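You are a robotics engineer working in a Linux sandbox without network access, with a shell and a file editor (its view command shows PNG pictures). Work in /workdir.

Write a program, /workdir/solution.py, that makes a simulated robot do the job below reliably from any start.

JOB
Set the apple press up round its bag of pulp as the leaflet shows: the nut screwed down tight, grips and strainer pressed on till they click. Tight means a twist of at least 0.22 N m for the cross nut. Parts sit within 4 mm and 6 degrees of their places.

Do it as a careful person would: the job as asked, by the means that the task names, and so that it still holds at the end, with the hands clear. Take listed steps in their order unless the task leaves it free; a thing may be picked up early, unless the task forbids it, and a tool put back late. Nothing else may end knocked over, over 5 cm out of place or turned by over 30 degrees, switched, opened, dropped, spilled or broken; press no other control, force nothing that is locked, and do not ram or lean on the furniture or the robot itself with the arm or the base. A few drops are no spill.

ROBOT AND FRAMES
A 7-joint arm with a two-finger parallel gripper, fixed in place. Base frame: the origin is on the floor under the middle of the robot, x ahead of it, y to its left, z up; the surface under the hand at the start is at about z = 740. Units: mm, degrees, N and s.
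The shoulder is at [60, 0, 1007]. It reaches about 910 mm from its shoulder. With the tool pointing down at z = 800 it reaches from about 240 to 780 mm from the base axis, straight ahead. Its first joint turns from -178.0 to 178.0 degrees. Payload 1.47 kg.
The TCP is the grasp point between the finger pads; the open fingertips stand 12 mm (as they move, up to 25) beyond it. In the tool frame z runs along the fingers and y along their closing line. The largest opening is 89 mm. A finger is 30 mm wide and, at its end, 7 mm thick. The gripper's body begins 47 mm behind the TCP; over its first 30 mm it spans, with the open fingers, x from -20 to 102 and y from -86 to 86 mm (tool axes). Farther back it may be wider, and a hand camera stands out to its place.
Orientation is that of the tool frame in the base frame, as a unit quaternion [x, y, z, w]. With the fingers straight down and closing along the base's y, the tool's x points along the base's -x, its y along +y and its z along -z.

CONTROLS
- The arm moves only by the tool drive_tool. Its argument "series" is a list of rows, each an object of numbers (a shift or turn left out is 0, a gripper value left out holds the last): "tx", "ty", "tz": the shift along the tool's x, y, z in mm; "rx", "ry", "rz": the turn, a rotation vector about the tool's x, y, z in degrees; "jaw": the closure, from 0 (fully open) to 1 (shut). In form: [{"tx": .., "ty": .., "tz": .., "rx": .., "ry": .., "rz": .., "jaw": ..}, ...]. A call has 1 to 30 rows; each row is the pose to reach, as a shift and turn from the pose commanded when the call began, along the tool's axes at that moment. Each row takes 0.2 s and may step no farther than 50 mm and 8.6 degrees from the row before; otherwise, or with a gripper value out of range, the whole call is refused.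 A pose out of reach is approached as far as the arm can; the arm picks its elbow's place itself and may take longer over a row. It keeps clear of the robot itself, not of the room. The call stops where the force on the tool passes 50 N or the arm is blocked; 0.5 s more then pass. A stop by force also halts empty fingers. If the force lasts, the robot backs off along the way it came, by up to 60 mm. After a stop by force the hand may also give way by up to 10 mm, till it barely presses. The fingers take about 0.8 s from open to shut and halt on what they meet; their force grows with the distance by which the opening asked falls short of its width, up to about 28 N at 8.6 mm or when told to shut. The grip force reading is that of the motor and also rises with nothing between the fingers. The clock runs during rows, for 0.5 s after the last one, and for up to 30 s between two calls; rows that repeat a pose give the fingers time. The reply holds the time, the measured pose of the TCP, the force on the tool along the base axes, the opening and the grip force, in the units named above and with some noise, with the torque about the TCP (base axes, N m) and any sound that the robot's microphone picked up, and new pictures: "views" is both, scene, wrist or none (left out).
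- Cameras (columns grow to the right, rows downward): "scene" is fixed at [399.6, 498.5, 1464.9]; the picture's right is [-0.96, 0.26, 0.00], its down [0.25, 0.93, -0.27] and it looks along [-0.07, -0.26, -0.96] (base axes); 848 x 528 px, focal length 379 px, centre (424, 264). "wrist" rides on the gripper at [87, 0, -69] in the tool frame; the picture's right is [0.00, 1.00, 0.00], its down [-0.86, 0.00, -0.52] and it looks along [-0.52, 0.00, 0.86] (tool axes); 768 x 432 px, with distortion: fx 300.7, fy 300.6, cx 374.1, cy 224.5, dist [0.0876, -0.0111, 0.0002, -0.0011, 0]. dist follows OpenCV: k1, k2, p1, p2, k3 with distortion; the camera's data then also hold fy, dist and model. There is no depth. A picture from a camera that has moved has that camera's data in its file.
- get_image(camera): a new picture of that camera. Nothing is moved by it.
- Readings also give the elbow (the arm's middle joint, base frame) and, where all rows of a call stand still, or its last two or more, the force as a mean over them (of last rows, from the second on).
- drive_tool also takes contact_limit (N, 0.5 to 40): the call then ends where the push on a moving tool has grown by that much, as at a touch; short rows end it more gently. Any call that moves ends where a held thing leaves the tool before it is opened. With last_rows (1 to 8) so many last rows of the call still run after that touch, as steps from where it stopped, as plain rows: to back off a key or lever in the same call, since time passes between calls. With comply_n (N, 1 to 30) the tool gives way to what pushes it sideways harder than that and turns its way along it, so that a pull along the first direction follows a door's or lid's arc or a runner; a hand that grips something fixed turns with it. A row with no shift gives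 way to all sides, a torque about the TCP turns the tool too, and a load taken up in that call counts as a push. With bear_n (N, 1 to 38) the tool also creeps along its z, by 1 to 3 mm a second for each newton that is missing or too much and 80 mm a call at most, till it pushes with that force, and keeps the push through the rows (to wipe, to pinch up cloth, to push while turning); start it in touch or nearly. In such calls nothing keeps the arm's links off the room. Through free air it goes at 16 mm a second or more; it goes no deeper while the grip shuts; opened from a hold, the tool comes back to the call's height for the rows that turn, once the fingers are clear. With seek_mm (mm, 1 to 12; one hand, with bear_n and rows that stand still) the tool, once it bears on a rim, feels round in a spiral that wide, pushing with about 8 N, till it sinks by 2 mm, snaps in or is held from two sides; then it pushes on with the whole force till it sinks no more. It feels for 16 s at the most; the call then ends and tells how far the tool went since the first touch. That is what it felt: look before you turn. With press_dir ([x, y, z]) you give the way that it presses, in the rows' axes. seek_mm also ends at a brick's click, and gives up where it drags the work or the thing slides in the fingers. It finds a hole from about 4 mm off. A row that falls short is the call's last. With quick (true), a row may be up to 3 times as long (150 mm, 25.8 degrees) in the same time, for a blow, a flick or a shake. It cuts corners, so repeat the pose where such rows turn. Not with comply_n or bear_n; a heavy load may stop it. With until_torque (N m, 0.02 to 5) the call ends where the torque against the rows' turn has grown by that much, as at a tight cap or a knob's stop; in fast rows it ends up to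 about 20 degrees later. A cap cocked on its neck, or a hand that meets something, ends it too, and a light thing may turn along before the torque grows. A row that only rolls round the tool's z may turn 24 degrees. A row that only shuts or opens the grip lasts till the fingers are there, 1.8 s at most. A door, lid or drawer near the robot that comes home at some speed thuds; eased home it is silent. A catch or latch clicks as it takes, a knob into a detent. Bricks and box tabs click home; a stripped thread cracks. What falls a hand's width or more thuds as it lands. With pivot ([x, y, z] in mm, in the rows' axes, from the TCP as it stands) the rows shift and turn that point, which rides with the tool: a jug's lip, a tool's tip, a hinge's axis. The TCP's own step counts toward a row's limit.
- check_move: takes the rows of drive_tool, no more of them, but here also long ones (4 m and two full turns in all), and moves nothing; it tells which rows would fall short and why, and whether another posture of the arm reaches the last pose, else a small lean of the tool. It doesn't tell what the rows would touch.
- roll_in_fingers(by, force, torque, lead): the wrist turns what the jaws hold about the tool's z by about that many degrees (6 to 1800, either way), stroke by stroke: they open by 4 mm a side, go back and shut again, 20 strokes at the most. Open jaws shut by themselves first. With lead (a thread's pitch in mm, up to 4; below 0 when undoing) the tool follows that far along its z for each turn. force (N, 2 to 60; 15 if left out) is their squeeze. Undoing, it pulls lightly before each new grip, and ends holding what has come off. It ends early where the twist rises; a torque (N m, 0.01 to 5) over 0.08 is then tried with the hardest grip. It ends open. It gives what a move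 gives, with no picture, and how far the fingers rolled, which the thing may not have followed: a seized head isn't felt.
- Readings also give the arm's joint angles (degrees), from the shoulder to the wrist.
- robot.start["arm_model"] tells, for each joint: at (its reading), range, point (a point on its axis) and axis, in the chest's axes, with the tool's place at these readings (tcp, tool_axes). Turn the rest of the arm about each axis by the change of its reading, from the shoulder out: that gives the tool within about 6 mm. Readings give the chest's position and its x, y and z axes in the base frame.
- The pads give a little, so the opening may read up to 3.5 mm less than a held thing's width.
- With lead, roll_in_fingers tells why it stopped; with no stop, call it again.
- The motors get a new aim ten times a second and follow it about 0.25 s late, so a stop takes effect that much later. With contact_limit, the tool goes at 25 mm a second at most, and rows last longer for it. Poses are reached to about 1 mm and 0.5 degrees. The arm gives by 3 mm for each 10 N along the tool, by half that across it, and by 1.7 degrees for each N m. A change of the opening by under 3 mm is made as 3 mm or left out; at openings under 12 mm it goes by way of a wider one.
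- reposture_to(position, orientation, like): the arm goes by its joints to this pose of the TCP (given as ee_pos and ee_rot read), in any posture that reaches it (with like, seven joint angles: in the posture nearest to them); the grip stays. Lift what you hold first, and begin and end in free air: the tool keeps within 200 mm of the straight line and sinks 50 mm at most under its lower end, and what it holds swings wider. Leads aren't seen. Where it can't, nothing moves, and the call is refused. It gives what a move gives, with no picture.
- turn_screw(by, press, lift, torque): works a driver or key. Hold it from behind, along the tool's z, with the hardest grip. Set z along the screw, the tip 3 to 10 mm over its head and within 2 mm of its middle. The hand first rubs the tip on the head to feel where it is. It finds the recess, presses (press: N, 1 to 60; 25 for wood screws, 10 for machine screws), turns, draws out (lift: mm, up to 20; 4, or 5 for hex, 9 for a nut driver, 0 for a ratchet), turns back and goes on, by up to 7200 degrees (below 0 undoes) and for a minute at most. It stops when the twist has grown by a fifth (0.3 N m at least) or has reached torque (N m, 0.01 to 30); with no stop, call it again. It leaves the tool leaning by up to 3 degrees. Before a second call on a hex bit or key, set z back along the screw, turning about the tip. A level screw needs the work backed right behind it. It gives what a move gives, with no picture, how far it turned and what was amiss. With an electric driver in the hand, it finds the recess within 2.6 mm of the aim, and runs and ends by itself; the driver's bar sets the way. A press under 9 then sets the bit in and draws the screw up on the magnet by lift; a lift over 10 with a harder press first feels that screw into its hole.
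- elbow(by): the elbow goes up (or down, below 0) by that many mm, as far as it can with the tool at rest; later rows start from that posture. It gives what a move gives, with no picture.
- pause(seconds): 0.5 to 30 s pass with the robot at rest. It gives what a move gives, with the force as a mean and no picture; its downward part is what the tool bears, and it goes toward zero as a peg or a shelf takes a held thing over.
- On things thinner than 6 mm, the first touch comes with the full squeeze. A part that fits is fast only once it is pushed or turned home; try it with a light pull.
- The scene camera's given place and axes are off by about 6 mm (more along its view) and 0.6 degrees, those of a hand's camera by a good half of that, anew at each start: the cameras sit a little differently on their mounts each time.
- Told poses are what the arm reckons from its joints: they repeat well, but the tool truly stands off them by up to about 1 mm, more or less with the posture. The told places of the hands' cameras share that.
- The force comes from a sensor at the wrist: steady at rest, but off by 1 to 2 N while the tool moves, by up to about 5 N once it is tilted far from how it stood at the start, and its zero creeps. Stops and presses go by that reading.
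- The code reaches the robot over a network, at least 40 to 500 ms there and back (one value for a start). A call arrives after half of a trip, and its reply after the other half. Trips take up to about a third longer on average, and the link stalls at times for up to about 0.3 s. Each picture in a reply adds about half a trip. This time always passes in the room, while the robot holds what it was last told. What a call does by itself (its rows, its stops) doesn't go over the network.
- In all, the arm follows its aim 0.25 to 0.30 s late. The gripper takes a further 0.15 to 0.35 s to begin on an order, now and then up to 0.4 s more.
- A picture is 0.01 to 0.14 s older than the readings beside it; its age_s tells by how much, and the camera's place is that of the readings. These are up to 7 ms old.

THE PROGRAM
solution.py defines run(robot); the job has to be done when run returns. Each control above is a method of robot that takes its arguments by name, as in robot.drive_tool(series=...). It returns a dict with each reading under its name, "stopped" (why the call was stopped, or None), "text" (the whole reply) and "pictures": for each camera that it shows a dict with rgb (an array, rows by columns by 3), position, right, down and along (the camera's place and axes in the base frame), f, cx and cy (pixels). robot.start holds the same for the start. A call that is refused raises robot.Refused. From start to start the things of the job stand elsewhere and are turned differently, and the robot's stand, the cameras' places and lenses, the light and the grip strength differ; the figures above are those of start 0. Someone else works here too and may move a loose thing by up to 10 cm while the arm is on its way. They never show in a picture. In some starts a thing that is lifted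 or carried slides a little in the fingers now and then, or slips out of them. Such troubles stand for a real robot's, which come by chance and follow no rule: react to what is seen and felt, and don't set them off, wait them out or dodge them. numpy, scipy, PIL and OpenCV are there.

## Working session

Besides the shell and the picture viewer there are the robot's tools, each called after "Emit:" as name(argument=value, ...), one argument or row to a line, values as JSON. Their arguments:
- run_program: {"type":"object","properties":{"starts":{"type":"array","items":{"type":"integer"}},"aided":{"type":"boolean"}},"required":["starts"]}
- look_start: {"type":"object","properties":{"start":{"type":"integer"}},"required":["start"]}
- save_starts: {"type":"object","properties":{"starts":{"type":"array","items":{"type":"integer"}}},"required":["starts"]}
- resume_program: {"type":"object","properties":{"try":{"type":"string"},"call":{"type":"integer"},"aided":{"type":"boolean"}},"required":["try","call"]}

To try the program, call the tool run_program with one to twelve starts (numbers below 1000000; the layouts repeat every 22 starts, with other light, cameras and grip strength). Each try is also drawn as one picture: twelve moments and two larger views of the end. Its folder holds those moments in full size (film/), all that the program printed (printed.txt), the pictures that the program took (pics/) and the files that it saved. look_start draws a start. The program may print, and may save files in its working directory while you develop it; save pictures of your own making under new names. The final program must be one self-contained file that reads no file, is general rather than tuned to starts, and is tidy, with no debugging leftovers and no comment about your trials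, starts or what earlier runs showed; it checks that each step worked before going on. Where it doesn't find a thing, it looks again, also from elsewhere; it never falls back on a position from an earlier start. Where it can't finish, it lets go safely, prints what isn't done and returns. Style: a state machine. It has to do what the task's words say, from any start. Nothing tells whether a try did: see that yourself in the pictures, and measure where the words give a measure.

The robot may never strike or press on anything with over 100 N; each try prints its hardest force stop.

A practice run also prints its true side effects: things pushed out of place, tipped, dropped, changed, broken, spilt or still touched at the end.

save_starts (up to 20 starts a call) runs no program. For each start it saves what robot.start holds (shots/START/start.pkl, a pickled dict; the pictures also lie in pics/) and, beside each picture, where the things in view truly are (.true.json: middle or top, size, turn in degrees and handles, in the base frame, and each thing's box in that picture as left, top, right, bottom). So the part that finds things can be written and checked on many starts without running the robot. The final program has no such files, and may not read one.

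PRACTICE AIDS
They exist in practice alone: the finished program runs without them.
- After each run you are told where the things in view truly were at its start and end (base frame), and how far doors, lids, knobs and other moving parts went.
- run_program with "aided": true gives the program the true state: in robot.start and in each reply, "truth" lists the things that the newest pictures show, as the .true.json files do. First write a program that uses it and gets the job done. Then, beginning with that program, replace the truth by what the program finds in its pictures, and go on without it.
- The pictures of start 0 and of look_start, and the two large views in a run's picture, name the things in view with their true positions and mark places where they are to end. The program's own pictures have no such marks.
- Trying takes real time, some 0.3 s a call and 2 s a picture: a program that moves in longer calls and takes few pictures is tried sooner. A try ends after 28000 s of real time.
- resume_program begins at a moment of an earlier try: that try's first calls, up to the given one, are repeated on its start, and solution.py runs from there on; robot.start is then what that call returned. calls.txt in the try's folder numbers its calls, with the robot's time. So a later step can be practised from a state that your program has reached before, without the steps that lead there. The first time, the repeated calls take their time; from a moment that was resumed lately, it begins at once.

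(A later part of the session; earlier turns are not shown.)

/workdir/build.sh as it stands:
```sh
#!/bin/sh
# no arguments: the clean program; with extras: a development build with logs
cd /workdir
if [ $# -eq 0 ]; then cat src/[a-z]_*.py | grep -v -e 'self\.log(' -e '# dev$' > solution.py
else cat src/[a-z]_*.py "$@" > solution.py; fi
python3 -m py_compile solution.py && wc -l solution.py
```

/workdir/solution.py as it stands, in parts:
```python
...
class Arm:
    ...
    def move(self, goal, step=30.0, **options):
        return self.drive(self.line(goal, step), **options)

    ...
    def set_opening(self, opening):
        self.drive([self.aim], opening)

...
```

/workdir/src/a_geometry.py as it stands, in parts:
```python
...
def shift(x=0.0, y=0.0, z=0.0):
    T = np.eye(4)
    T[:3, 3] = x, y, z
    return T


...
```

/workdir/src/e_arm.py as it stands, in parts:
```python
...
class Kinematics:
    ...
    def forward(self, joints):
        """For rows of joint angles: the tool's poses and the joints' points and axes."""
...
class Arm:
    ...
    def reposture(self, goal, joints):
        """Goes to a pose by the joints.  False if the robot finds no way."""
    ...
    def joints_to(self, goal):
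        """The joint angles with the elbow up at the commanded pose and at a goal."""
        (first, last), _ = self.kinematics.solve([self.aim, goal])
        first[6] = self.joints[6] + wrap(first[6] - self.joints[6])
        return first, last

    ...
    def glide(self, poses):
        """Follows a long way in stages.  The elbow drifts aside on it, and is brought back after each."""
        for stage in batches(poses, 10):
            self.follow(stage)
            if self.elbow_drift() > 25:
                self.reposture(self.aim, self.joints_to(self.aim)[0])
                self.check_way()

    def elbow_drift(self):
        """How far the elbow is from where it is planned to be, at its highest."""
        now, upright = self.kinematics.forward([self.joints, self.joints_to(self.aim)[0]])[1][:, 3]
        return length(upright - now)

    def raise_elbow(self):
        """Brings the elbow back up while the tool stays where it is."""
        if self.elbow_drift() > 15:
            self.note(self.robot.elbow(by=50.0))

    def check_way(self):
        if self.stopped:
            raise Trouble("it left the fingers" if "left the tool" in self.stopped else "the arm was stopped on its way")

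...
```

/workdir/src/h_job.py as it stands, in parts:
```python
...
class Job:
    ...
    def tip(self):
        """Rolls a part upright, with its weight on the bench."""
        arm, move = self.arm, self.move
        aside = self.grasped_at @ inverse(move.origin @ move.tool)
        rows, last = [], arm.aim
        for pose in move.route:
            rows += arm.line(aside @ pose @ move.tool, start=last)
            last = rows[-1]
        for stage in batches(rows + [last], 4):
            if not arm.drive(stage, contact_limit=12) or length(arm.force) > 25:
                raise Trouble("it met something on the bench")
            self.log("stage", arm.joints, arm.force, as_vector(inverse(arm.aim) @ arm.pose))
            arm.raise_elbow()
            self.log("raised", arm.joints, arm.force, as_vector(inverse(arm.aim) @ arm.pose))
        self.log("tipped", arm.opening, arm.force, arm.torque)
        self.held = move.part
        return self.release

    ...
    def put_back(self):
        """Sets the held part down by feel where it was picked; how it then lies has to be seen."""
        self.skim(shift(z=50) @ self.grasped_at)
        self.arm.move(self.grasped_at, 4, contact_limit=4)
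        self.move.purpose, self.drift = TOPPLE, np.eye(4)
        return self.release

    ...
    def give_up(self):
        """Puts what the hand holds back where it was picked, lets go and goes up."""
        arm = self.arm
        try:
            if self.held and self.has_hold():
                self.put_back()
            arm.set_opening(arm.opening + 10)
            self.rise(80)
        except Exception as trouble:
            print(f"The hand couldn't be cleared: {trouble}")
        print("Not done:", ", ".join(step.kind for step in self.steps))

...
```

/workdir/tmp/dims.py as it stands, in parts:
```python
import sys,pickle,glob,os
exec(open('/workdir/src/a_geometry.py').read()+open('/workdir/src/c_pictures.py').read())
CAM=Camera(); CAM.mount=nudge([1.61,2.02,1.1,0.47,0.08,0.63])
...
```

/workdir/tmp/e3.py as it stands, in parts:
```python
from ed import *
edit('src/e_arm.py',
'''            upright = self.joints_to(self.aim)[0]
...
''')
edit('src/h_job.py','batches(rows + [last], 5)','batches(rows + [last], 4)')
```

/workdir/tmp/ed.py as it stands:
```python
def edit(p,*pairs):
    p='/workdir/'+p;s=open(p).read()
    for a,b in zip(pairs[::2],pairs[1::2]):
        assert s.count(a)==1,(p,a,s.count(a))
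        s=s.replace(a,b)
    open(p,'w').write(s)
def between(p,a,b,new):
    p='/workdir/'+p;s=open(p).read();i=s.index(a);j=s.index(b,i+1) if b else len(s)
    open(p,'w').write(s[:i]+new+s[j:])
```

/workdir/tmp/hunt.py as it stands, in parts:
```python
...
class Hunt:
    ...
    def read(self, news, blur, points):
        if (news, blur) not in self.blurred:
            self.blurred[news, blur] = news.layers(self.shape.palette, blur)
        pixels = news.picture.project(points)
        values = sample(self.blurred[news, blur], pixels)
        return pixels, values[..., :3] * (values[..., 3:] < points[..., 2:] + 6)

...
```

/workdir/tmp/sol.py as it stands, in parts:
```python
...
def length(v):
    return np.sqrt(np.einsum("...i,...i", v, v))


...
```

```bash
cd /workdir; cut -c1-200 $(ls -d runs/*_start144 | tail -1)/log.txt | grep -v "^      look\|   press \[\|   frame "
```

```text
carry #260 t0 w400
   low way False
line_up #263 t601 w409
   hold 0.78 0 [0.16 0.04 -0.19 0.15 -0.04 -0.27]
lower #268 t607 w418
   lowered 0 1.84 True [0.00 0.00]
   spot [-33.2 67.7] [0.7 -0.1 2.2]
release #270 t615 w425
inspect #272 t618 w428
   placed 0.81 [-0.2 0.9 1.5 -0.1 -0.2 -0.3]
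plan #273 t619 w429
   plan half plate fit it 2.91 [675.2 314.3 757.2] [38.0 -22.6 19.1] [-0.17 -0.98]
approach #273 t619 w431
   seen 0.82 [-0.31 -0.04 0.04]
grasp #277 t630 w439
   grasp 22.00 22.00 [-0.04 -0.21 -0.30 -0.07 0.03 0.13] [-0.6 1.4 0.2]
lift #282 t638 w444
   lifted 22.00 [-0.2 1.5 -1.6] [-0.22 -0.03 0.04]
   hold 0.80 0 [0.09 -0.05 0.28 0.03 -0.05 -0.30]
carry #285 t642 w449
   low way False
      REFUSED reposture_to it found no way there; nothing moved
line_up #292 t660 w469
   hold 0.81 0 [0.04 -0.08 0.37 0.19 -0.08 -0.26]
lower #297 t667 w477
   lowered 0 0.53 True [0.00 0.00]
   spot [-42.7 22.7] [-0.3 -0.3 1.6]
release #299 t675 w487
inspect #301 t678 w489
   placed 0.88 [0.55 0.24 0.31 0.24 -0.21 0.20]
plan #302 t679 w492
```

```bash
cd /workdir && cat > tmp/e4.py <<'EOF'
from ed import *
edit('src/e_arm.py',
'''            if self.elbow_drift() > 25:
                self.reposture(self.aim, self.joints_to(self.aim)[0])
                self.check_way()
''','''            self.right_elbow(25)
''')
between('src/e_arm.py','    def elbow_drift(self):','    def check_way(self):','''    def right_elbow(self, slack):
        """Brings the elbow back to where it is planned to be, if it has drifted by more than the slack."""
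        upright = self.joints_to(self.aim)[0]
        if length(np.diff(self.kinematics.forward([self.joints, upright])[1][:, 3], axis=0)) > slack:
            self.reposture(self.aim, upright)
            self.check_way()

''')
edit('src/h_job.py','arm.raise_elbow()','arm.right_elbow(12)')
EOF
PYTHONPATH=tmp python3 tmp/e4.py; cat > dev/x.py <<'EOF'
RESUME=('/workdir/runs/047_start149/st78.pkl','plan')
_N=[0]
def STOP(job,name):
    _N[0]+=name in('plan','recover')
    return _N[0]>1
EOF
./build.sh dev/dbg.py dev/x.py
```

```text
2705 solution.py
```

Emit:
resume_program(
  try="047_start149",
  call=78,
)

```text
start 149: the program ran to its end; ended at 268 s after 22 calls; force stops 0; side effects: none; picture: runs/053_start149/film.png
truly, at the start (base frame, mm): half plate middle [420.0, -220.0, 758.0], turned -88.0 degrees; half plate middle [549.0, -230.0, 758.0], turned -83.0 degrees; press block middle [259.0, 92.0, 752.0], turned 56.0 degrees; press block middle [304.0, -155.0, 752.0], turned -1.0 degrees; press block middle [299.0, -215.0, 752.0], turned 7.0 degrees; press block middle [352.0, -411.0, 752.0], turned 102.0 degrees; press block middle [247.0, -350.0, 752.0], turned -52.0 degrees; press block middle [245.0, -497.0, 752.0], turned -94.0 degrees; thrust plate middle [513.0, -400.0, 753.0], turned -85.0 degrees; blue juice dish middle [309.0, 227.0, 762.0], turned 9.0 degrees; green basket half middle [689.0, 379.0, 792.0], turned 59.0 degrees; red basket half middle [471.0, 272.0, 792.0], turned 89.0 degrees; basket pin middle [449.0, 433.0, 795.0], turned -90.0 degrees; basket pin middle [504.0, 433.0, 795.0], turned -90.0 degrees; cross nut middle [403.0, 504.0, 755.0], turned 170.0 degrees; outlet strainer middle [395.0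, 433.0, 791.0], turned -90.0 degrees
truly, at the end (base frame, mm): half plate middle [420.0, -220.0, 758.0], turned -88.0 degrees; half plate middle [549.0, -230.0, 758.0], turned -83.0 degrees; press block middle [259.0, 92.0, 752.0], turned 56.0 degrees; press block middle [304.0, -155.0, 752.0], turned -1.0 degrees; press block middle [299.0, -215.0, 752.0], turned 7.0 degrees; press block middle [352.0, -411.0, 752.0], turned 102.0 degrees; press block middle [247.0, -350.0, 752.0], turned -52.0 degrees; press block middle [245.0, -497.0, 752.0], turned -94.0 degrees; thrust plate middle [513.0, -400.0, 753.0], turned -85.0 degrees; blue juice dish middle [309.0, 227.0, 762.0], turned 9.0 degrees; green basket half middle [652.0, 376.0, 792.0], turned 41.0 degrees; red basket half middle [450.0, 292.0, 792.0], turned 130.0 degrees; basket pin middle [449.0, 433.0, 795.0], turned -90.0 degrees; basket pin middle [504.0, 433.0, 795.0], turned -90.0 degrees; cross nut middle [403.0, 504.0, 755.0], turned 170.0 degrees; outlet strainer middle [395.0, 433.0, 791.0], turned -90.0 degrees
```

```bash
cd /workdir; cut -c1-200 $(ls -d runs/*_start149 | tail -1)/log.txt
```

```text
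plan #78 t0 w0
   plan green half tip it upright 2.94 [608.5 456.9 786.6] [22.2 78.2 24.0] [0.87 -0.50]
approach #78 t0 w1
      look 83
   seen 0.63 [0.32 -0.26 -0.04]
grasp #83 t234 w14
   grasp 10.00 10.80 [-1.3 0.3 -0.7 -0.1 0.3 0.2] [1.2 -0.3 3.4]
tip #88 t246 w22
   stage [33.7 39.6 8.0 82.4 -18.1 59.8 -72.4] [-1.6 0.6 3.9] [0.7 0.3 -1.3 -0.4 -0.1 -0.0]
   raised [37.9 39.2 2.2 82.7 -13.8 59.0 -74.9] [-0.9 1.2 3.0] [0.00 0.00 0.00 0.00 0.00 0.00]
   stage [21.2 38.9 11.5 85.1 3.5 55.7 -93.1] [-1.4 1.1 3.9] [-0.3 0.1 -2.1 -0.4 0.1 0.0]
   raised [29.6 38.5 0.3 84.9 12.1 56.4 -98.3] [-1.2 0.3 3.4] [0.00 0.00 0.00 0.00 0.00 0.00]
   stage [14.8 44.9 8.6 79.7 26.4 63.1 -114.0] [-0.7 -1.0 5.2] [1.1 0.4 -2.9 -0.2 -0.0 -0.4]
   raised [20.2 44.8 0.5 79.3 33.0 65.2 -117.5] [0.1 0.5 2.7] [0.00 0.00 0.00 0.00 0.00 0.00]
   stage [8.1 57.7 7.4 67.7 42.0 77.2 -125.9] [0.8 -2.1 5.1] [-0.8 0.3 -2.9 -0.6 0.0 -0.0]
   raised [11.0 57.7 2.4 67.3 46.0 79.1 -127.5] [1.1 -0.8 0.9] [0.00 0.00 0.00 0.00 0.00 0.00]
   stage [6.7 67.2 5.9 57.7 48.4 86.4 -128.2] [-0.2 -0.2 -2.3] [1.2 -0.2 3.2 0.3 -0.2 0.1]
   raised [6.7 67.2 5.9 57.7 48.4 86.4 -128.2] [-0.2 -0.2 -2.3] [1.2 -0.2 3.2 0.3 -0.2 0.1]
   tipped 10.00 [-0.2 -0.2 -2.3] [0.20 0.19 0.07]
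release #97 t262 w42
plan #100 t268 w46
```

```bash
cd /workdir && head -22 src/a_geometry.py && cat > tmp/e5.py <<'EOF'
from ed import *
edit('src/h_job.py',
'''        """Puts what the hand holds back where it was picked, lets go and goes up."""
''','''        """Puts what the hand holds back where it was picked, or else down where it is, lets go and goes up."""
''',
'''                self.put_back()
            arm.set_opening(arm.opening + 10)
''','''                with contextlib.suppress(Trouble):
                    self.put_back()
                arm.move(shift(z=self.site.bench_z - arm.aim[2, 3]) @ arm.aim, 5, contact_limit=4)
            arm.set_opening(arm.opening + 10)
''')
s=open('/workdir/src/a_geometry.py').read()
i=s.index('\nimport ')
open('/workdir/src/a_geometry.py','w').write(s[:i]+'\nimport contextlib'+s[i:])
EOF
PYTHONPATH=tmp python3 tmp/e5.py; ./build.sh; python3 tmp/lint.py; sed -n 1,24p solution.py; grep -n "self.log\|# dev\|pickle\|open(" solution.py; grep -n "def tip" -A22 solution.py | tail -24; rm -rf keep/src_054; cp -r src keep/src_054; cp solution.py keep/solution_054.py
```

```text
"""Sets the apple press up round its bag of pulp, in the leaflet's order.

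Lengths are in mm and angles in degrees; a pose is a 4 x 4 matrix in the base frame.
"""
import itertools

import cv2
import numpy as np
from scipy.ndimage import minimum_filter1d
from scipy.spatial import ConvexHull
from scipy.spatial.transform import Rotation

BENCH_Z = 740.0
BENCH, WOOD, RED, GREEN, YELLOW, BLUE, DARK, WHITE, CLOTH, STEEL, PAPER = range(11)


class Trouble(Exception):
    """A step didn't go as it should."""


# ---------------------------------------------------------------- poses

2583 solution.py
unused local guesses {'score'}
"""Sets the apple press up round its bag of pulp, in the leaflet's order.

Lengths are in mm and angles in degrees; a pose is a 4 x 4 matrix in the base frame.
"""
import contextlib
import itertools

import cv2
import numpy as np
from scipy.ndimage import minimum_filter1d
from scipy.spatial import ConvexHull
from scipy.spatial.transform import Rotation

BENCH_Z = 740.0
BENCH, WOOD, RED, GREEN, YELLOW, BLUE, DARK, WHITE, CLOTH, STEEL, PAPER = range(11)


class Trouble(Exception):
    """A step didn't go as it should."""


# ---------------------------------------------------------------- poses

def shift(x=0.0, y=0.0, z=0.0):
--
2202:    def tip(self):
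2203-        """Rolls a part upright, with its weight on the bench."""
2204-        arm, move = self.arm, self.move
2205-        aside = self.grasped_at @ inverse(move.origin @ move.tool)
2206-        rows, last = [], arm.aim
2207-        for pose in move.route:
2208-            rows += arm.line(aside @ pose @ move.tool, start=last)
2209-            last = rows[-1]
2210-        for stage in batches(rows + [last], 4):
2211-            if not arm.drive(stage, contact_limit=12) or length(arm.force) > 25:
2212-                raise Trouble("it met something on the bench")
2213-            arm.right_elbow(12)
2214-        self.held = move.part
2215-        return self.release
2216-
2217-    def lift(self):
2218-        self.fastened, self.arm.heard = False, ""
2219-        if not self.arm.move(shift(z=8) @ self.arm.aim, 4, contact_limit=15):
2220-            self.check_hold()
2221-            self.held = None
2222-            raise Trouble("it is stuck")
2223-        self.rise(40)
2224-        self.check_hold()
```

Emit:
run_program(
  starts=[154,155,156,157,158,159,160,161,162,163],
)

```text
start 154: the program ran to its end; ended at 1731 s after 752 calls; force stops 0; side effects: none; picture: runs/054_start154/film.png
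truly, at the start (base frame, mm): half plate middle [560.0, 166.0, 758.0], turned -46.0 degrees; half plate middle [661.0, 283.0, 758.0], turned -40.0 degrees; press block middle [625.0, -126.0, 752.0], turned -44.0 degrees; press block middle [406.0, 147.0, 752.0], turned 43.0 degrees; press block middle [455.0, 83.0, 752.0], turned 26.0 degrees; press block middle [506.0, 27.0, 752.0], turned 60.0 degrees; press block middle [569.0, -12.0, 752.0], turned 39.0 degrees; press block middle [653.0, -59.0, 752.0], turned -41.0 degrees; thrust plate middle [784.0, 105.0, 753.0], turned 94.0 degrees; blue juice dish middle [199.0, 344.0, 762.0], turned 47.0 degrees; green basket half middle [584.0, 580.0, 792.0], turned 68.0 degrees; red basket half middle [232.0, 512.0, 792.0], turned 116.0 degrees; basket pin middle [117.0, 659.0, 795.0], turned -45.0 degrees; basket pin middle [156.0, 698.0, 795.0], turned -45.0 degrees; cross nut middle [11.0, 684.0, 755.0], turned 72.0 degrees; outlet strainer middle [79.0, 621.0, 791.0], turned -45.0 degrees
truly, at the end (base frame, mm): half plate middle [477.0, 404.0, 908.0], turned -45.0 degrees; half plate middle [424.0, 350.0, 908.0], turned 135.0 degrees; press block middle [423.0, 405.0, 930.0], turned 45.0 degrees; press block middle [423.0, 403.0, 962.0], turned 45.0 degrees; press block middle [477.0, 404.0, 946.0], turned 135.0 degrees; press block middle [477.0, 350.0, 962.0], turned -135.0 degrees; press block middle [423.0, 350.0, 946.0], turned 134.0 degrees; press block middle [476.0, 350.0, 930.0], turned 45.0 degrees; thrust plate middle [451.0, 377.0, 987.0], turned 132.0 degrees; blue juice dish middle [199.0, 344.0, 762.0], turned 47.0 degrees; green basket half middle [477.0, 404.0, 862.0], turned -45.0 degrees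; red basket half middle [424.0, 351.0, 862.0], turned 135.0 degrees; basket pin middle [380.0, 448.0, 868.0], turned 16.0 degrees; basket pin middle [521.0, 307.0, 868.0], turned -165.0 degrees; cross nut middle [42.0, 682.0, 755.0], turned 67.0 degrees; outlet strainer middle [79.0, 621.0, 791.0], turned -45.0 degrees
green half: it met something on the way in
nut: it left the fingers
nut: it left the fingers
nut: the arm was stopped on its way
nut: the arm was stopped on its way
nut: the arm was stopped on its way
nut: the arm was stopped on its way
nut: the arm was stopped on its way
nut: the arm was stopped on its way
Not done: nut, grip, grip, dish, strainer

start 155: the program ran to its end; ended at 1516 s after 706 calls; force stops 0; side effects: none; picture: runs/054_start155/film.png
truly, at the start (base frame, mm): half plate middle [590.0, 162.0, 758.0], turned -43.0 degrees; half plate middle [692.0, 266.0, 758.0], turned -42.0 degrees; press block middle [363.0, 145.0, 752.0], turned -84.0 degrees; press block middle [448.0, 96.0, 752.0], turned 51.0 degrees; press block middle [472.0, 50.0, 752.0], turned 51.0 degrees; press block middle [517.0, 25.0, 752.0], turned 51.0 degrees; press block middle [560.0, -5.0, 752.0], turned 40.0 degrees; press block middle [668.0, -136.0, 752.0], turned -43.0 degrees; thrust plate middle [789.0, 37.0, 753.0], turned -111.0 degrees; blue juice dish middle [284.0, 309.0, 762.0], turned -36.0 degrees; green basket half middle [324.0, 617.0, 792.0], turned -23.0 degrees; red basket half middle [199.0, 534.0, 792.0], turned 135.0 degrees; basket pin middle [117.0, 659.0, 795.0], turned -45.0 degrees; basket pin middle [156.0, 698.0, 795.0], turned -45.0 degrees; cross nut middle [66.0, 437.0, 755.0], turned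 -35.0 degrees; outlet strainer middle [79.0, 621.0, 791.0], turned -45.0 degrees
truly, at the end (base frame, mm): half plate middle [477.0, 404.0, 908.0], turned -44.0 degrees; half plate middle [425.0, 350.0, 908.0], turned 136.0 degrees; press block middle [477.0, 405.0, 946.0], turned -43.0 degrees; press block middle [424.0, 403.0, 962.0], turned 47.0 degrees; press block middle [479.0, 351.0, 962.0], turned 47.0 degrees; press block middle [425.0, 349.0, 946.0], turned 136.0 degrees; press block middle [478.0, 351.0, 930.0], turned 46.0 degrees; press block middle [424.0, 403.0, 930.0], turned 46.0 degrees; thrust plate middle [450.0, 376.0, 987.0], turned -67.0 degrees; blue juice dish middle [335.0, 261.0, 762.0], turned -45.0 degrees; green basket half middle [478.0, 404.0, 862.0], turned -45.0 degrees; red basket half middle [424.0, 350.0, 862.0], turned 135.0 degrees; basket pin middle [380.0, 447.0, 868.0], turned 15.0 degrees; basket pin middle [522.0, 307.0, 868.0], turned -165.0 degrees; cross nut middle [451.0, 377.0, 1020.0], turned -168.0 degrees; outlet strainer middle [353.0, 279.0, 818.0], turned 46.0 degrees
The press is set up.

start 156: the program ran to its end; ended at 1528 s after 719 calls; force stops 0; side effects: none; picture: runs/054_start156/film.png
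truly, at the start (base frame, mm): half plate middle [474.0, -255.0, 758.0], turned -78.0 degrees; half plate middle [593.0, -278.0, 758.0], turned -78.0 degrees; press block middle [263.0, -519.0, 752.0], turned 81.0 degrees; press block middle [327.0, -103.0, 752.0], turned 121.0 degrees; press block middle [341.0, -239.0, 752.0], turned -80.0 degrees; press block middle [336.0, -361.0, 752.0], turned -2.0 degrees; press block middle [365.0, -424.0, 752.0], turned 178.0 degrees; press block middle [402.0, -568.0, 752.0], turned -70.0 degrees; thrust plate middle [524.0, -461.0, 753.0], turned 129.0 degrees; blue juice dish middle [614.0, 263.0, 762.0], turned 95.0 degrees; green basket half middle [690.0, 107.0, 792.0], turned -167.0 degrees; red basket half middle [393.0, 182.0, 792.0], turned 142.0 degrees; basket pin middle [499.0, 383.0, 795.0], turned -90.0 degrees; basket pin middle [554.0, 383.0, 795.0], turned -90.0 degrees; cross nut middle [335.0, 379.0, 755.0], turned 37.0 degrees; outlet strainer middle [445.0, 383.0, 791.0], turned -90.0 degrees
truly, at the end (base frame, mm): half plate middle [572.0, -51.0, 908.0], turned -89.0 degrees; half plate middle [497.0, -52.0, 908.0], turned 91.0 degrees; press block middle [536.0, -90.0, 930.0], turned -179.0 degrees; press block middle [534.0, -14.0, 962.0], turned -179.0 degrees; press block middle [573.0, -51.0, 946.0], turned -88.0 degrees; press block middle [534.0, -14.0, 930.0], turned 1.0 degrees; press block middle [497.0, -52.0, 946.0], turned 91.0 degrees; press block middle [536.0, -90.0, 962.0], turned 1.0 degrees; thrust plate middle [535.0, -52.0, 987.0], turned 176.0 degrees; blue juice dish middle [371.0, -52.0, 762.0], turned 90.0 degrees; green basket half middle [574.0, -51.0, 862.0],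 turned -90.0 degrees; red basket half middle [498.0, -52.0, 862.0], turned 90.0 degrees; basket pin middle [536.0, -151.0, 868.0], turned 137.0 degrees; basket pin middle [535.0, 48.0, 868.0], turned -45.0 degrees; cross nut middle [535.0, -52.0, 1020.0], turned -43.0 degrees; outlet strainer middle [397.0, -52.0, 818.0], turned 73.0 degrees
The press is set up.

start 157: the program ran to its end; ended at 1844 s after 820 calls; force stops 0; side effects: none; picture: runs/054_start157/film.png
truly, at the start (base frame, mm): half plate middle [488.0, 240.0, 758.0], turned -47.0 degrees; half plate middle [607.0, 301.0, 758.0], turned -49.0 degrees; press block middle [320.0, 211.0, 752.0], turned 52.0 degrees; press block middle [374.0, 181.0, 752.0], turned 43.0 degrees; press block middle [427.0, 117.0, 752.0], turned 35.0 degrees; press block middle [305.0, 275.0, 752.0], turned 40.0 degrees; press block middle [476.0, 51.0, 752.0], turned 43.0 degrees; press block middle [538.0, 8.0, 752.0], turned -106.0 degrees; thrust plate middle [648.0, 118.0, 753.0], turned 132.0 degrees; blue juice dish middle [145.0, 363.0, 762.0], turned 16.0 degrees; green basket half middle [257.0, 737.0, 792.0], turned -34.0 degrees; red basket half middle [135.0, 571.0, 792.0], turned 125.0 degrees; basket pin middle [46.0, 730.0, 795.0], turned -45.0 degrees; basket pin middle [85.0, 769.0, 795.0], turned -45.0 degrees; cross nut middle [-34.0, 540.0, 760.0], turned -49.0 degrees; outlet strainer middle [9.0, 692.0, 791.0], turned -45.0 degrees
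truly, at the end (base frame, mm): half plate middle [354.0, 419.0, 908.0], turned 134.0 degrees; half plate middle [407.0, 472.0, 908.0], turned -46.0 degrees; press block middle [407.0, 419.0, 962.0], turned 46.0 degrees; press block middle [353.0, 418.0, 946.0], turned -45.0 degrees; press block middle [407.0, 472.0, 946.0], turned -45.0 degrees; press block middle [353.0, 472.0, 962.0], turned 46.0 degrees; press block middle [407.0, 418.0, 930.0], turned 45.0 degrees; press block middle [354.0, 472.0, 930.0], turned -135.0 degrees; thrust plate middle [380.0, 449.0, 987.0], turned -172.0 degrees; blue juice dish middle [264.0, 332.0, 762.0], turned 135.0 degrees; green basket half middle [407.0, 473.0, 862.0], turned -45.0 degrees; red basket half middle [354.0, 420.0, 862.0], turned 135.0 degrees; basket pin middle [311.0, 517.0, 868.0], turned 19.0 degrees; basket pin middle [451.0, 376.0, 868.0], turned -33.0 degrees; cross nut middle [380.0, 448.0, 1020.0], turned -159.0 degrees; outlet strainer middle [282.0, 350.0, 818.0], turned 60.0 degrees
red half: the fingers didn't close on it
half plate: it left the fingers
block: it left the fingers
The press is set up.

start 158: the program ran to its end; ended at 1542 s after 695 calls; force stops 0; side effects: none; picture: runs/054_start158/film.png
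truly, at the start (base frame, mm): half plate middle [440.0, -324.0, 758.0], turned -90.0 degrees; half plate middle [566.0, -327.0, 758.0], turned -86.0 degrees; press block middle [269.0, -90.0, 752.0], turned -98.0 degrees; press block middle [286.0, -270.0, 752.0], turned -36.0 degrees; press block middle [308.0, -360.0, 752.0], turned 2.0 degrees; press block middle [279.0, -408.0, 752.0], turned -4.0 degrees; press block middle [364.0, -482.0, 752.0], turned 33.0 degrees; press block middle [324.0, -611.0, 752.0], turned -68.0 degrees; thrust plate middle [509.0, -507.0, 753.0], turned -91.0 degrees; blue juice dish middle [304.0, 116.0, 762.0], turned 22.0 degrees; green basket half middle [662.0, 141.0, 792.0], turned -161.0 degrees; red basket half middle [435.0, 141.0, 792.0], turned 88.0 degrees; basket pin middle [449.0, 333.0, 795.0], turned -90.0 degrees; basket pin middle [504.0, 333.0, 795.0], turned -90.0 degrees; cross nut middle [280.0, 297.0, 755.0], turned -94.0 degrees; outlet strainer middle [395.0, 333.0, 791.0], turned -90.0 degrees
truly, at the end (base frame, mm): half plate middle [523.0, -101.0, 908.0], turned -89.0 degrees; half plate middle [447.0, -102.0, 908.0], turned 90.0 degrees; press block middle [484.0, -64.0, 962.0], turned 0.0 degrees; press block middle [484.0, -64.0, 930.0], turned 0.0 degrees; press block middle [485.0, -139.0, 930.0], turned 0.0 degrees; press block middle [446.0, -102.0, 946.0], turned 90.0 degrees; press block middle [522.0, -101.0, 946.0], turned 90.0 degrees; press block middle [485.0, -139.0, 962.0], turned 0.0 degrees; thrust plate middle [484.0, -101.0, 987.0], turned -61.0 degrees; blue juice dish middle [321.0, -103.0, 762.0], turned -91.0 degrees; green basket half middle [523.0, -102.0, 862.0],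 turned -90.0 degrees; red basket half middle [447.0, -102.0, 862.0], turned 90.0 degrees; basket pin middle [485.0, -201.0, 868.0], turned 136.0 degrees; basket pin middle [485.0, -2.0, 868.0], turned -30.0 degrees; cross nut middle [485.0, -102.0, 1020.0], turned 84.0 degrees; outlet strainer middle [347.0, -102.0, 818.0], turned 76.0 degrees
The press is set up.

start 159: the program ran to its end; ended at 1466 s after 730 calls; force stops 0; side effects: none; picture: runs/054_start159/film.png
truly, at the start (base frame, mm): half plate middle [484.0, -226.0, 758.0], turned -84.0 degrees; half plate middle [610.0, -213.0, 758.0], turned -117.0 degrees; press block middle [350.0, -100.0, 752.0], turned -162.0 degrees; press block middle [325.0, -291.0, 752.0], turned 8.0 degrees; press block middle [345.0, -247.0, 752.0], turned 0.0 degrees; press block middle [336.0, -533.0, 752.0], turned 163.0 degrees; press block middle [417.0, -368.0, 752.0], turned -5.0 degrees; press block middle [347.0, -465.0, 752.0], turned -8.0 degrees; thrust plate middle [611.0, -483.0, 753.0], turned -86.0 degrees; blue juice dish middle [310.0, 308.0, 762.0], turned 28.0 degrees; green basket half middle [758.0, 220.0, 792.0], turned -8.0 degrees; red basket half middle [493.0, 268.0, 792.0], turned -61.0 degrees; basket pin middle [499.0, 433.0, 795.0], turned -90.0 degrees; basket pin middle [554.0, 433.0, 795.0], turned -90.0 degrees; cross nut middle [362.0, 527.0, 755.0], turned 161.0 degrees; outlet strainer middle [445.0, 433.0, 791.0], turned -90.0 degrees
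truly, at the end (base frame, mm): half plate middle [572.0, -1.0, 908.0], turned -90.0 degrees; half plate middle [497.0, -3.0, 908.0], turned 90.0 degrees; press block middle [533.0, 36.0, 962.0], turned -179.0 degrees; press block middle [572.0, -1.0, 946.0], turned -90.0 degrees; press block middle [534.0, -40.0, 962.0], turned 1.0 degrees; press block middle [534.0, -40.0, 930.0], turned -179.0 degrees; press block middle [534.0, 36.0, 930.0], turned 1.0 degrees; press block middle [496.0, -3.0, 946.0], turned 90.0 degrees; thrust plate middle [535.0, -2.0, 987.0], turned -46.0 degrees; blue juice dish middle [370.0, -1.0, 762.0], turned -89.0 degrees; green basket half middle [573.0, -2.0, 862.0], turned -90.0 degrees; red basket half middle [497.0, -2.0, 862.0], turned 90.0 degrees; basket pin middle [535.0, -101.0, 868.0], turned 136.0 degrees; basket pin middle [535.0, 98.0, 868.0], turned -45.0 degrees; cross nut middle [535.0, -2.0, 1020.0], turned 110.0 degrees; outlet strainer middle [397.0, -2.0, 818.0], turned 71.0 degrees
The press is set up.

start 160: the program ran to its end; ended at 2463 s after 1076 calls; force stops 0; side effects: none; picture: runs/054_start160/film.png
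truly, at the start (base frame, mm): half plate middle [477.0, -195.0, 758.0], turned -89.0 degrees; half plate middle [608.0, -178.0, 758.0], turned -127.0 degrees; press block middle [363.0, -314.0, 752.0], turned 9.0 degrees; press block middle [328.0, -106.0, 752.0], turned -165.0 degrees; press block middle [348.0, -190.0, 752.0], turned -12.0 degrees; press block middle [325.0, -253.0, 752.0], turned 11.0 degrees; press block middle [418.0, -402.0, 752.0], turned 132.0 degrees; press block middle [330.0, -467.0, 752.0], turned 83.0 degrees; thrust plate middle [553.0, -375.0, 753.0], turned -94.0 degrees; blue juice dish middle [345.0, 530.0, 762.0], turned -107.0 degrees; green basket half middle [647.0, 248.0, 792.0], turned 140.0 degrees; red basket half middle [424.0, 327.0, 792.0], turned 94.0 degrees; basket pin middle [499.0, 483.0, 795.0], turned -90.0 degrees; basket pin middle [554.0, 483.0, 795.0], turned -90.0 degrees; cross nut middle [293.0, 336.0, 755.0], turned -83.0 degrees; outlet strainer middle [445.0, 483.0, 791.0], turned -90.0 degrees
truly, at the end (base frame, mm): half plate middle [498.0, 47.0, 908.0], turned 90.0 degrees; half plate middle [573.0, 46.0, 908.0], turned -91.0 degrees; press block middle [497.0, 47.0, 946.0], turned -91.0 degrees; press block middle [535.0, 85.0, 962.0], turned -1.0 degrees; press block middle [534.0, 9.0, 962.0], turned -1.0 degrees; press block middle [573.0, 46.0, 946.0], turned -91.0 degrees; press block middle [536.0, 84.0, 930.0], turned 179.0 degrees; press block middle [535.0, 8.0, 930.0], turned 179.0 degrees; thrust plate middle [534.0, 48.0, 987.0], turned -68.0 degrees; blue juice dish middle [371.0, 49.0, 762.0], turned 91.0 degrees; green basket half middle [572.0, 47.0, 862.0], turned -89.0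 degrees; red basket half middle [497.0, 46.0, 862.0], turned 90.0 degrees; basket pin middle [535.0, -53.0, 868.0], turned -120.0 degrees; basket pin middle [534.0, 146.0, 868.0], turned -67.0 degrees; cross nut middle [535.0, 48.0, 1020.0], turned 123.0 degrees; outlet strainer middle [397.0, 48.0, 818.0], turned 14.0 degrees
pin: it left the fingers
pin: it left the fingers
pin: it left the fingers
half plate: it left the fingers
half plate: it doesn't go into its place
The press is set up.

start 161: the program ran to its end; ended at 2473 s after 1022 calls; force stops 0; side effects: none; picture: runs/054_start161/film.png
truly, at the start (base frame, mm): half plate middle [505.0, 225.0, 758.0], turned -44.0 degrees; half plate middle [600.0, 294.0, 758.0], turned -48.0 degrees; press block middle [358.0, 175.0, 752.0], turned 38.0 degrees; press block middle [293.0, 231.0, 752.0], turned 24.0 degrees; press block middle [424.0, 122.0, 752.0], turned 65.0 degrees; press block middle [483.0, 63.0, 752.0], turned 44.0 degrees; press block middle [573.0, 40.0, 752.0], turned 55.0 degrees; press block middle [759.0, 16.0, 752.0], turned 60.0 degrees; thrust plate middle [690.0, 116.0, 753.0], turned -125.0 degrees; blue juice dish middle [143.0, 387.0, 762.0], turned 24.0 degrees; green basket half middle [373.0, 610.0, 792.0], turned -115.0 degrees; red basket half middle [175.0, 536.0, 792.0], turned 138.0 degrees; basket pin middle [82.0, 694.0, 795.0], turned -45.0 degrees; basket pin middle [121.0, 733.0, 795.0], turned -45.0 degrees; cross nut middle [220.0, 813.0, 755.0], turned 163.0 degrees; outlet strainer middle [44.0, 656.0, 791.0], turned -45.0 degrees
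truly, at the end (base frame, mm): half plate middle [388.0, 385.0, 908.0], turned 136.0 degrees; half plate middle [441.0, 438.0, 908.0], turned -44.0 degrees; press block middle [387.0, 438.0, 962.0], turned 45.0 degrees; press block middle [440.0, 385.0, 962.0], turned 45.0 degrees; press block middle [441.0, 438.0, 946.0], turned 135.0 degrees; press block middle [387.0, 385.0, 946.0], turned -45.0 degrees; press block middle [387.0, 438.0, 930.0], turned 45.0 degrees; press block middle [441.0, 385.0, 930.0], turned 45.0 degrees; thrust plate middle [416.0, 412.0, 987.0], turned -112.0 degrees; blue juice dish middle [299.0, 296.0, 762.0], turned 135.0 degrees; green basket half middle [442.0, 439.0, 862.0], turned -45.0 degrees; red basket half middle [388.0, 386.0, 862.0], turned 135.0 degrees; basket pin middle [345.0, 483.0, 868.0], turned 29.0 degrees; basket pin middle [486.0, 342.0, 868.0], turned 0.0 degrees; cross nut middle [415.0, 412.0, 1020.0], turned -24.0 degrees; outlet strainer middle [318.0, 315.0, 818.0], turned 59.0 degrees
block: it left the fingers
thrust plate: the fingers didn't close on it
nut: the fingers didn't close on it
nut: the fingers didn't close on it
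nut: the fingers didn't close on it
nut: it left the fingers
The press is set up.

start 162: the program ran to its end; ended at 2207 s after 892 calls; force stops 0; side effects: none; picture: runs/054_start162/film.png
truly, at the start (base frame, mm): half plate middle [444.0, -386.0, 758.0], turned -90.0 degrees; half plate middle [559.0, -317.0, 758.0], turned -71.0 degrees; press block middle [264.0, -164.0, 752.0], turned 124.0 degrees; press block middle [314.0, 31.0, 752.0], turned 79.0 degrees; press block middle [467.0, -495.0, 752.0], turned 175.0 degrees; press block middle [311.0, -582.0, 752.0], turned 0.0 degrees; press block middle [314.0, -454.0, 752.0], turned 7.0 degrees; press block middle [313.0, -303.0, 752.0], turned 47.0 degrees; thrust plate middle [459.0, -598.0, 753.0], turned -115.0 degrees; blue juice dish middle [337.0, 423.0, 762.0], turned -57.0 degrees; green basket half middle [622.0, 193.0, 792.0], turned 127.0 degrees; red basket half middle [423.0, 183.0, 792.0], turned 99.0 degrees; basket pin middle [449.0, 333.0, 795.0], turned -90.0 degrees; basket pin middle [504.0, 333.0, 795.0], turned -90.0 degrees; cross nut middle [272.0, 177.0, 755.0], turned -125.0 degrees; outlet strainer middle [395.0, 333.0, 791.0], turned -90.0 degrees
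truly, at the end (base frame, mm): half plate middle [521.0, -102.0, 908.0], turned -90.0 degrees; half plate middle [446.0, -102.0, 908.0], turned 90.0 degrees; press block middle [483.0, -64.0, 962.0], turned -179.0 degrees; press block middle [484.0, -140.0, 962.0], turned -179.0 degrees; press block middle [445.0, -103.0, 946.0], turned 90.0 degrees; press block middle [484.0, -140.0, 930.0], turned 0.0 degrees; press block middle [483.0, -64.0, 930.0], turned 0.0 degrees; press block middle [522.0, -102.0, 946.0], turned -89.0 degrees; thrust plate middle [485.0, -102.0, 987.0], turned -71.0 degrees; blue juice dish middle [320.0, -102.0, 762.0], turned -90.0 degrees; green basket half middle [523.0, -101.0, 862.0], turned -90.0 degrees; red basket half middle [447.0, -102.0, 862.0], turned 90.0 degrees; basket pin middle [485.0, -201.0, 868.0], turned 135.0 degrees; basket pin middle [485.0, -2.0, 868.0], turned -30.0 degrees; cross nut middle [485.0, -102.0, 1020.0], turned 111.0 degrees; outlet strainer middle [347.0, -102.0, 818.0], turned 76.0 degrees
half plate: it left the fingers
nut: it left the fingers
dish: it has slid too far in the fingers
The press is set up.

start 163: the program ran to its end; ended at 1605 s after 764 calls; force stops 0; side effects: none; picture: runs/054_start163/film.png
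truly, at the start (base frame, mm): half plate middle [438.0, -218.0, 758.0], turned -81.0 degrees; half plate middle [568.0, -252.0, 758.0], turned -73.0 degrees; press block middle [281.0, -92.0, 752.0], turned 12.0 degrees; press block middle [300.0, -162.0, 752.0], turned 9.0 degrees; press block middle [573.0, -439.0, 752.0], turned 140.0 degrees; press block middle [299.0, -358.0, 752.0], turned 12.0 degrees; press block middle [436.0, -409.0, 752.0], turned 59.0 degrees; press block middle [307.0, -419.0, 752.0], turned -5.0 degrees; thrust plate middle [279.0, -508.0, 753.0], turned 5.0 degrees; blue juice dish middle [290.0, 210.0, 762.0], turned 175.0 degrees; green basket half middle [634.0, 248.0, 792.0], turned 105.0 degrees; red basket half middle [429.0, 265.0, 792.0], turned 110.0 degrees; basket pin middle [449.0, 433.0, 795.0], turned -90.0 degrees; basket pin middle [504.0, 433.0, 795.0], turned -90.0 degrees; cross nut middle [599.0, 496.0, 755.0], turned 107.0 degrees; outlet strainer middle [395.0, 433.0, 791.0], turned -90.0 degrees
truly, at the end (base frame, mm): half plate middle [449.0, -2.0, 908.0], turned 90.0 degrees; half plate middle [524.0, -3.0, 908.0], turned -90.0 degrees; press block middle [486.0, 35.0, 962.0], turned 178.0 degrees; press block middle [525.0, -4.0, 946.0], turned -90.0 degrees; press block middle [486.0, -41.0, 962.0], turned 179.0 degrees; press block middle [486.0, -41.0, 930.0], turned -1.0 degrees; press block middle [449.0, -2.0, 946.0], turned -90.0 degrees; press block middle [486.0, 35.0, 930.0], turned -1.0 degrees; thrust plate middle [486.0, -2.0, 987.0], turned 67.0 degrees; blue juice dish middle [319.0, -2.0, 762.0], turned -90.0 degrees; green basket half middle [524.0, -3.0, 862.0], turned -90.0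 degrees; red basket half middle [448.0, -3.0, 862.0], turned 90.0 degrees; basket pin middle [486.0, -102.0, 868.0], turned 136.0 degrees; basket pin middle [486.0, 96.0, 868.0], turned -44.0 degrees; cross nut middle [485.0, -2.0, 1020.0], turned 112.0 degrees; outlet strainer middle [347.0, -2.0, 818.0], turned 15.0 degrees
The press is set up.
```

```bash
cd /workdir; cmp solution.py keep/solution_054.py && echo same; ls runs/054_start154 | head; ls runs/054_start154/pics | tail -30; tail -150 runs/054_start154/calls.txt | awk '{printf "%s:%s:%s ", $1,$2,substr($4,1,3)}'
```

```text
same
calls.txt
film
film.png
pics
printed.txt
solution.py
729_wrist.json
729_wrist.png
733_wrist.json
733_wrist.png
737_wrist.json
737_wrist.png
749_wrist.json
749_wrist.png
753_wrist.json
753_wrist.png
757_wrist.json
757_wrist.png
761_wrist.json
761_wrist.png
773_wrist.json
773_wrist.png
777_wrist.json
777_wrist.png
781_wrist.json
781_wrist.png
785_wrist.json
785_wrist.png
796_wrist.json
796_wrist.png
800_wrist.json
800_wrist.png
804_wrist.json
804_wrist.png
809_wrist.json
809_wrist.png
603:1252.0:dri 604:1252.8:dri 605:1254.8:dri 606:1258.0:rep 607:1259.9:dri 608:1260.7:dri 609:1263.0:dri 610:1265.6:rep 611:1267.4:dri 612:1268.2:dri 613:1299.9:dri 614:1301.8:dri 615:1304.8:rep 616:1306.5:dri 617:1308.1:pau 618:1309.3:dri 619:1310.6:dri 620:1311.9:dri 621:1313.7:rep 622:1316.3:dri 623:1317.1:dri 624:1319.0:dri 625:1322.2:rep 626:1323.8:dri 627:1324.7:dri 628:1326.8:dri 629:1330.1:rep 630:1331.9:dri 631:1332.8:dri 632:1334.7:dri 633:1337.3:rep 634:1339.1:dri 635:1340.0:dri 636:1369.3:dri 637:1371.0:dri 638:1374.0:rep 639:1375.4:dri 640:1377.0:pau 641:1378.2:dri 642:1379.3:dri 643:1380.6:dri 644:1382.5:rep 645:1384.3:dri 646:1385.2:dri 647:1387.1:dri 648:1390.3:rep 649:1392.1:dri 650:1392.9:dri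 651:1394.8:dri 652:1398.0:rep 653:1399.9:dri 654:1400.7:dri 655:1402.6:dri 656:1405.2:rep 657:1407.0:dri 658:1407.9:dri 659:1439.7:dri 660:1441.3:dri 661:1447.9:rep 662:1449.2:dri 663:1450.8:pau 664:1451.8:dri 665:1452.9:dri 666:1454.1:dri 667:1458.8:rep 668:1460.7:dri 669:1461.5:dri 670:1463.4:dri 671:1466.6:rep 672:1468.2:dri 673:1469.1:dri 674:1470.9:dri 675:1474.2:rep 676:1476.0:dri 677:1476.9:dri 678:1478.8:dri 679:1481.3:rep 680:1483.2:dri 681:1484.0:dri 682:1513.7:dri 683:1515.4:dri 684:1518.4:rep 685:1519.9:dri 686:1521.5:pau 687:1522.8:dri 688:1523.8:dri 689:1525.2:dri 690:1527.1:rep 691:1529.0:dri 692:1529.9:dri 693:1531.9:dri 694:1535.1:rep 695:1536.7:dri 696:1537.6:dri 697:1539.6:dri 698:1542.9:rep 699:1544.7:dri 700:1545.5:dri 701:1547.6:dri 702:1550.2:rep 703:1552.1:dri 704:1552.9:dri 705:1584.6:dri 706:1586.2:dri 707:1592.8:rep 708:1595.0:dri 709:1596.6:pau 710:1598.6:dri 711:1599.7:dri 712:1601.0:dri 713:1605.7:rep 714:1607.6:dri 715:1608.4:dri 716:1610.5:dri 717:1613.7:rep 718:1615.5:dri 719:1616.3:dri 720:1618.2:dri 721:1621.4:rep 722:1623.2:dri 723:1624.1:dri 724:1626.1:dri 725:1628.8:rep 726:1630.6:dri 727:1631.4:dri 728:1659.0:dri 729:1660.5:dri 730:1663.5:rep 731:1665.3:dri 732:1666.9:pau 733:1668.1:dri 734:1669.2:dri 735:1670.6:dri 736:1672.5:rep 737:1674.3:dri 738:1675.2:dri 739:1677.2:dri 740:1680.4:rep 741:1682.0:dri 742:1682.9:dri 743:1684.8:dri 744:1688.1:rep 745:1689.9:dri 746:1690.7:dri 747:1692.6:dri 748:1695.2:rep 749:1697.0:dri 750:1697.9:dri 751:1728.8:dri 752:1730.9:dri 
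```

View /workdir/runs/054_start154/film.png

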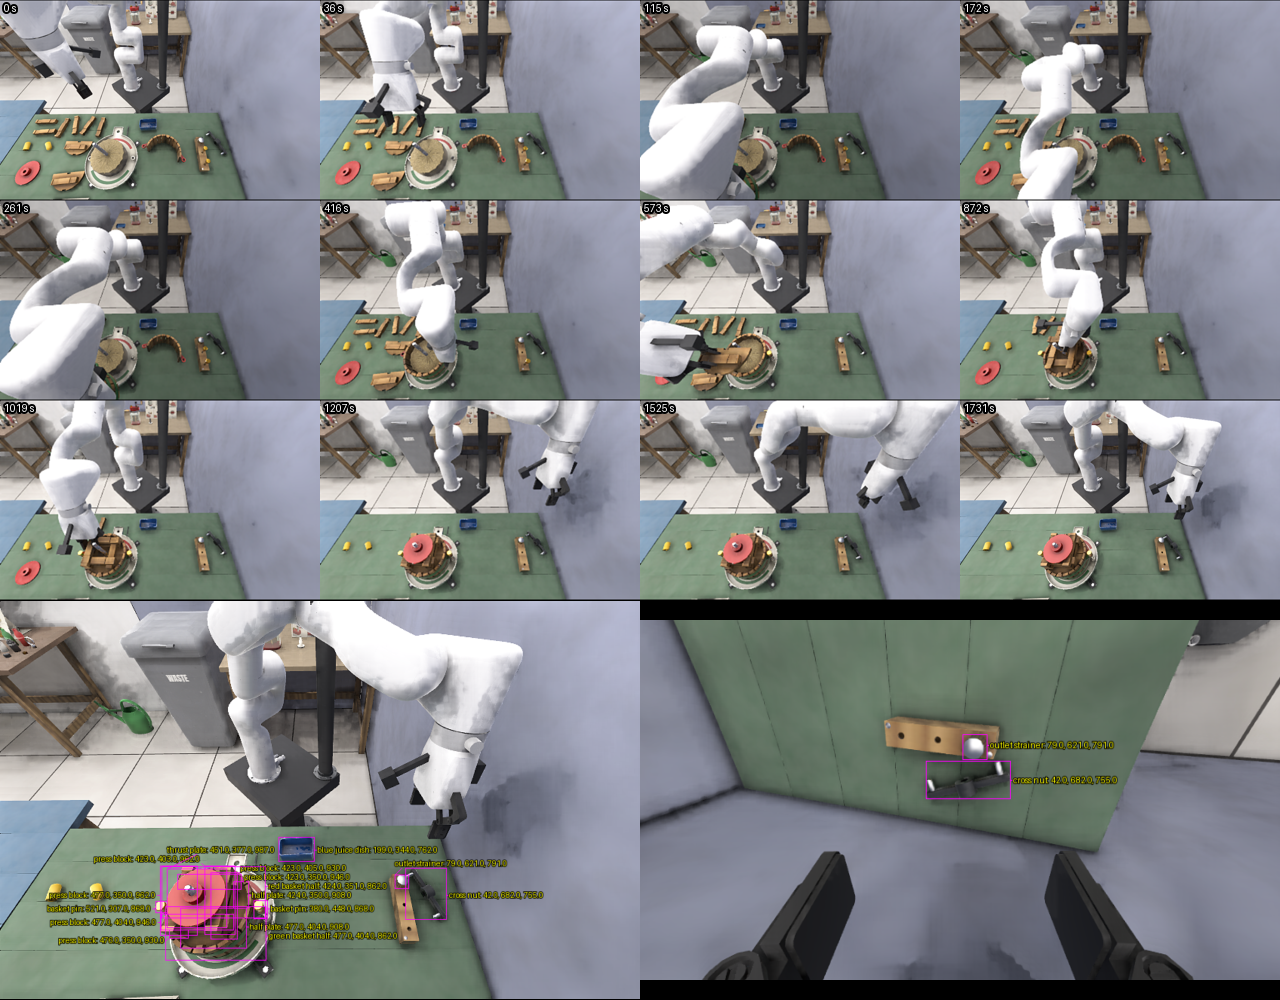

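Emit:
save_starts(
  starts=[154],
)

```text
shots/154: start.pkl, pics/000_scene.true.json, pics/000_wrist.true.json
```

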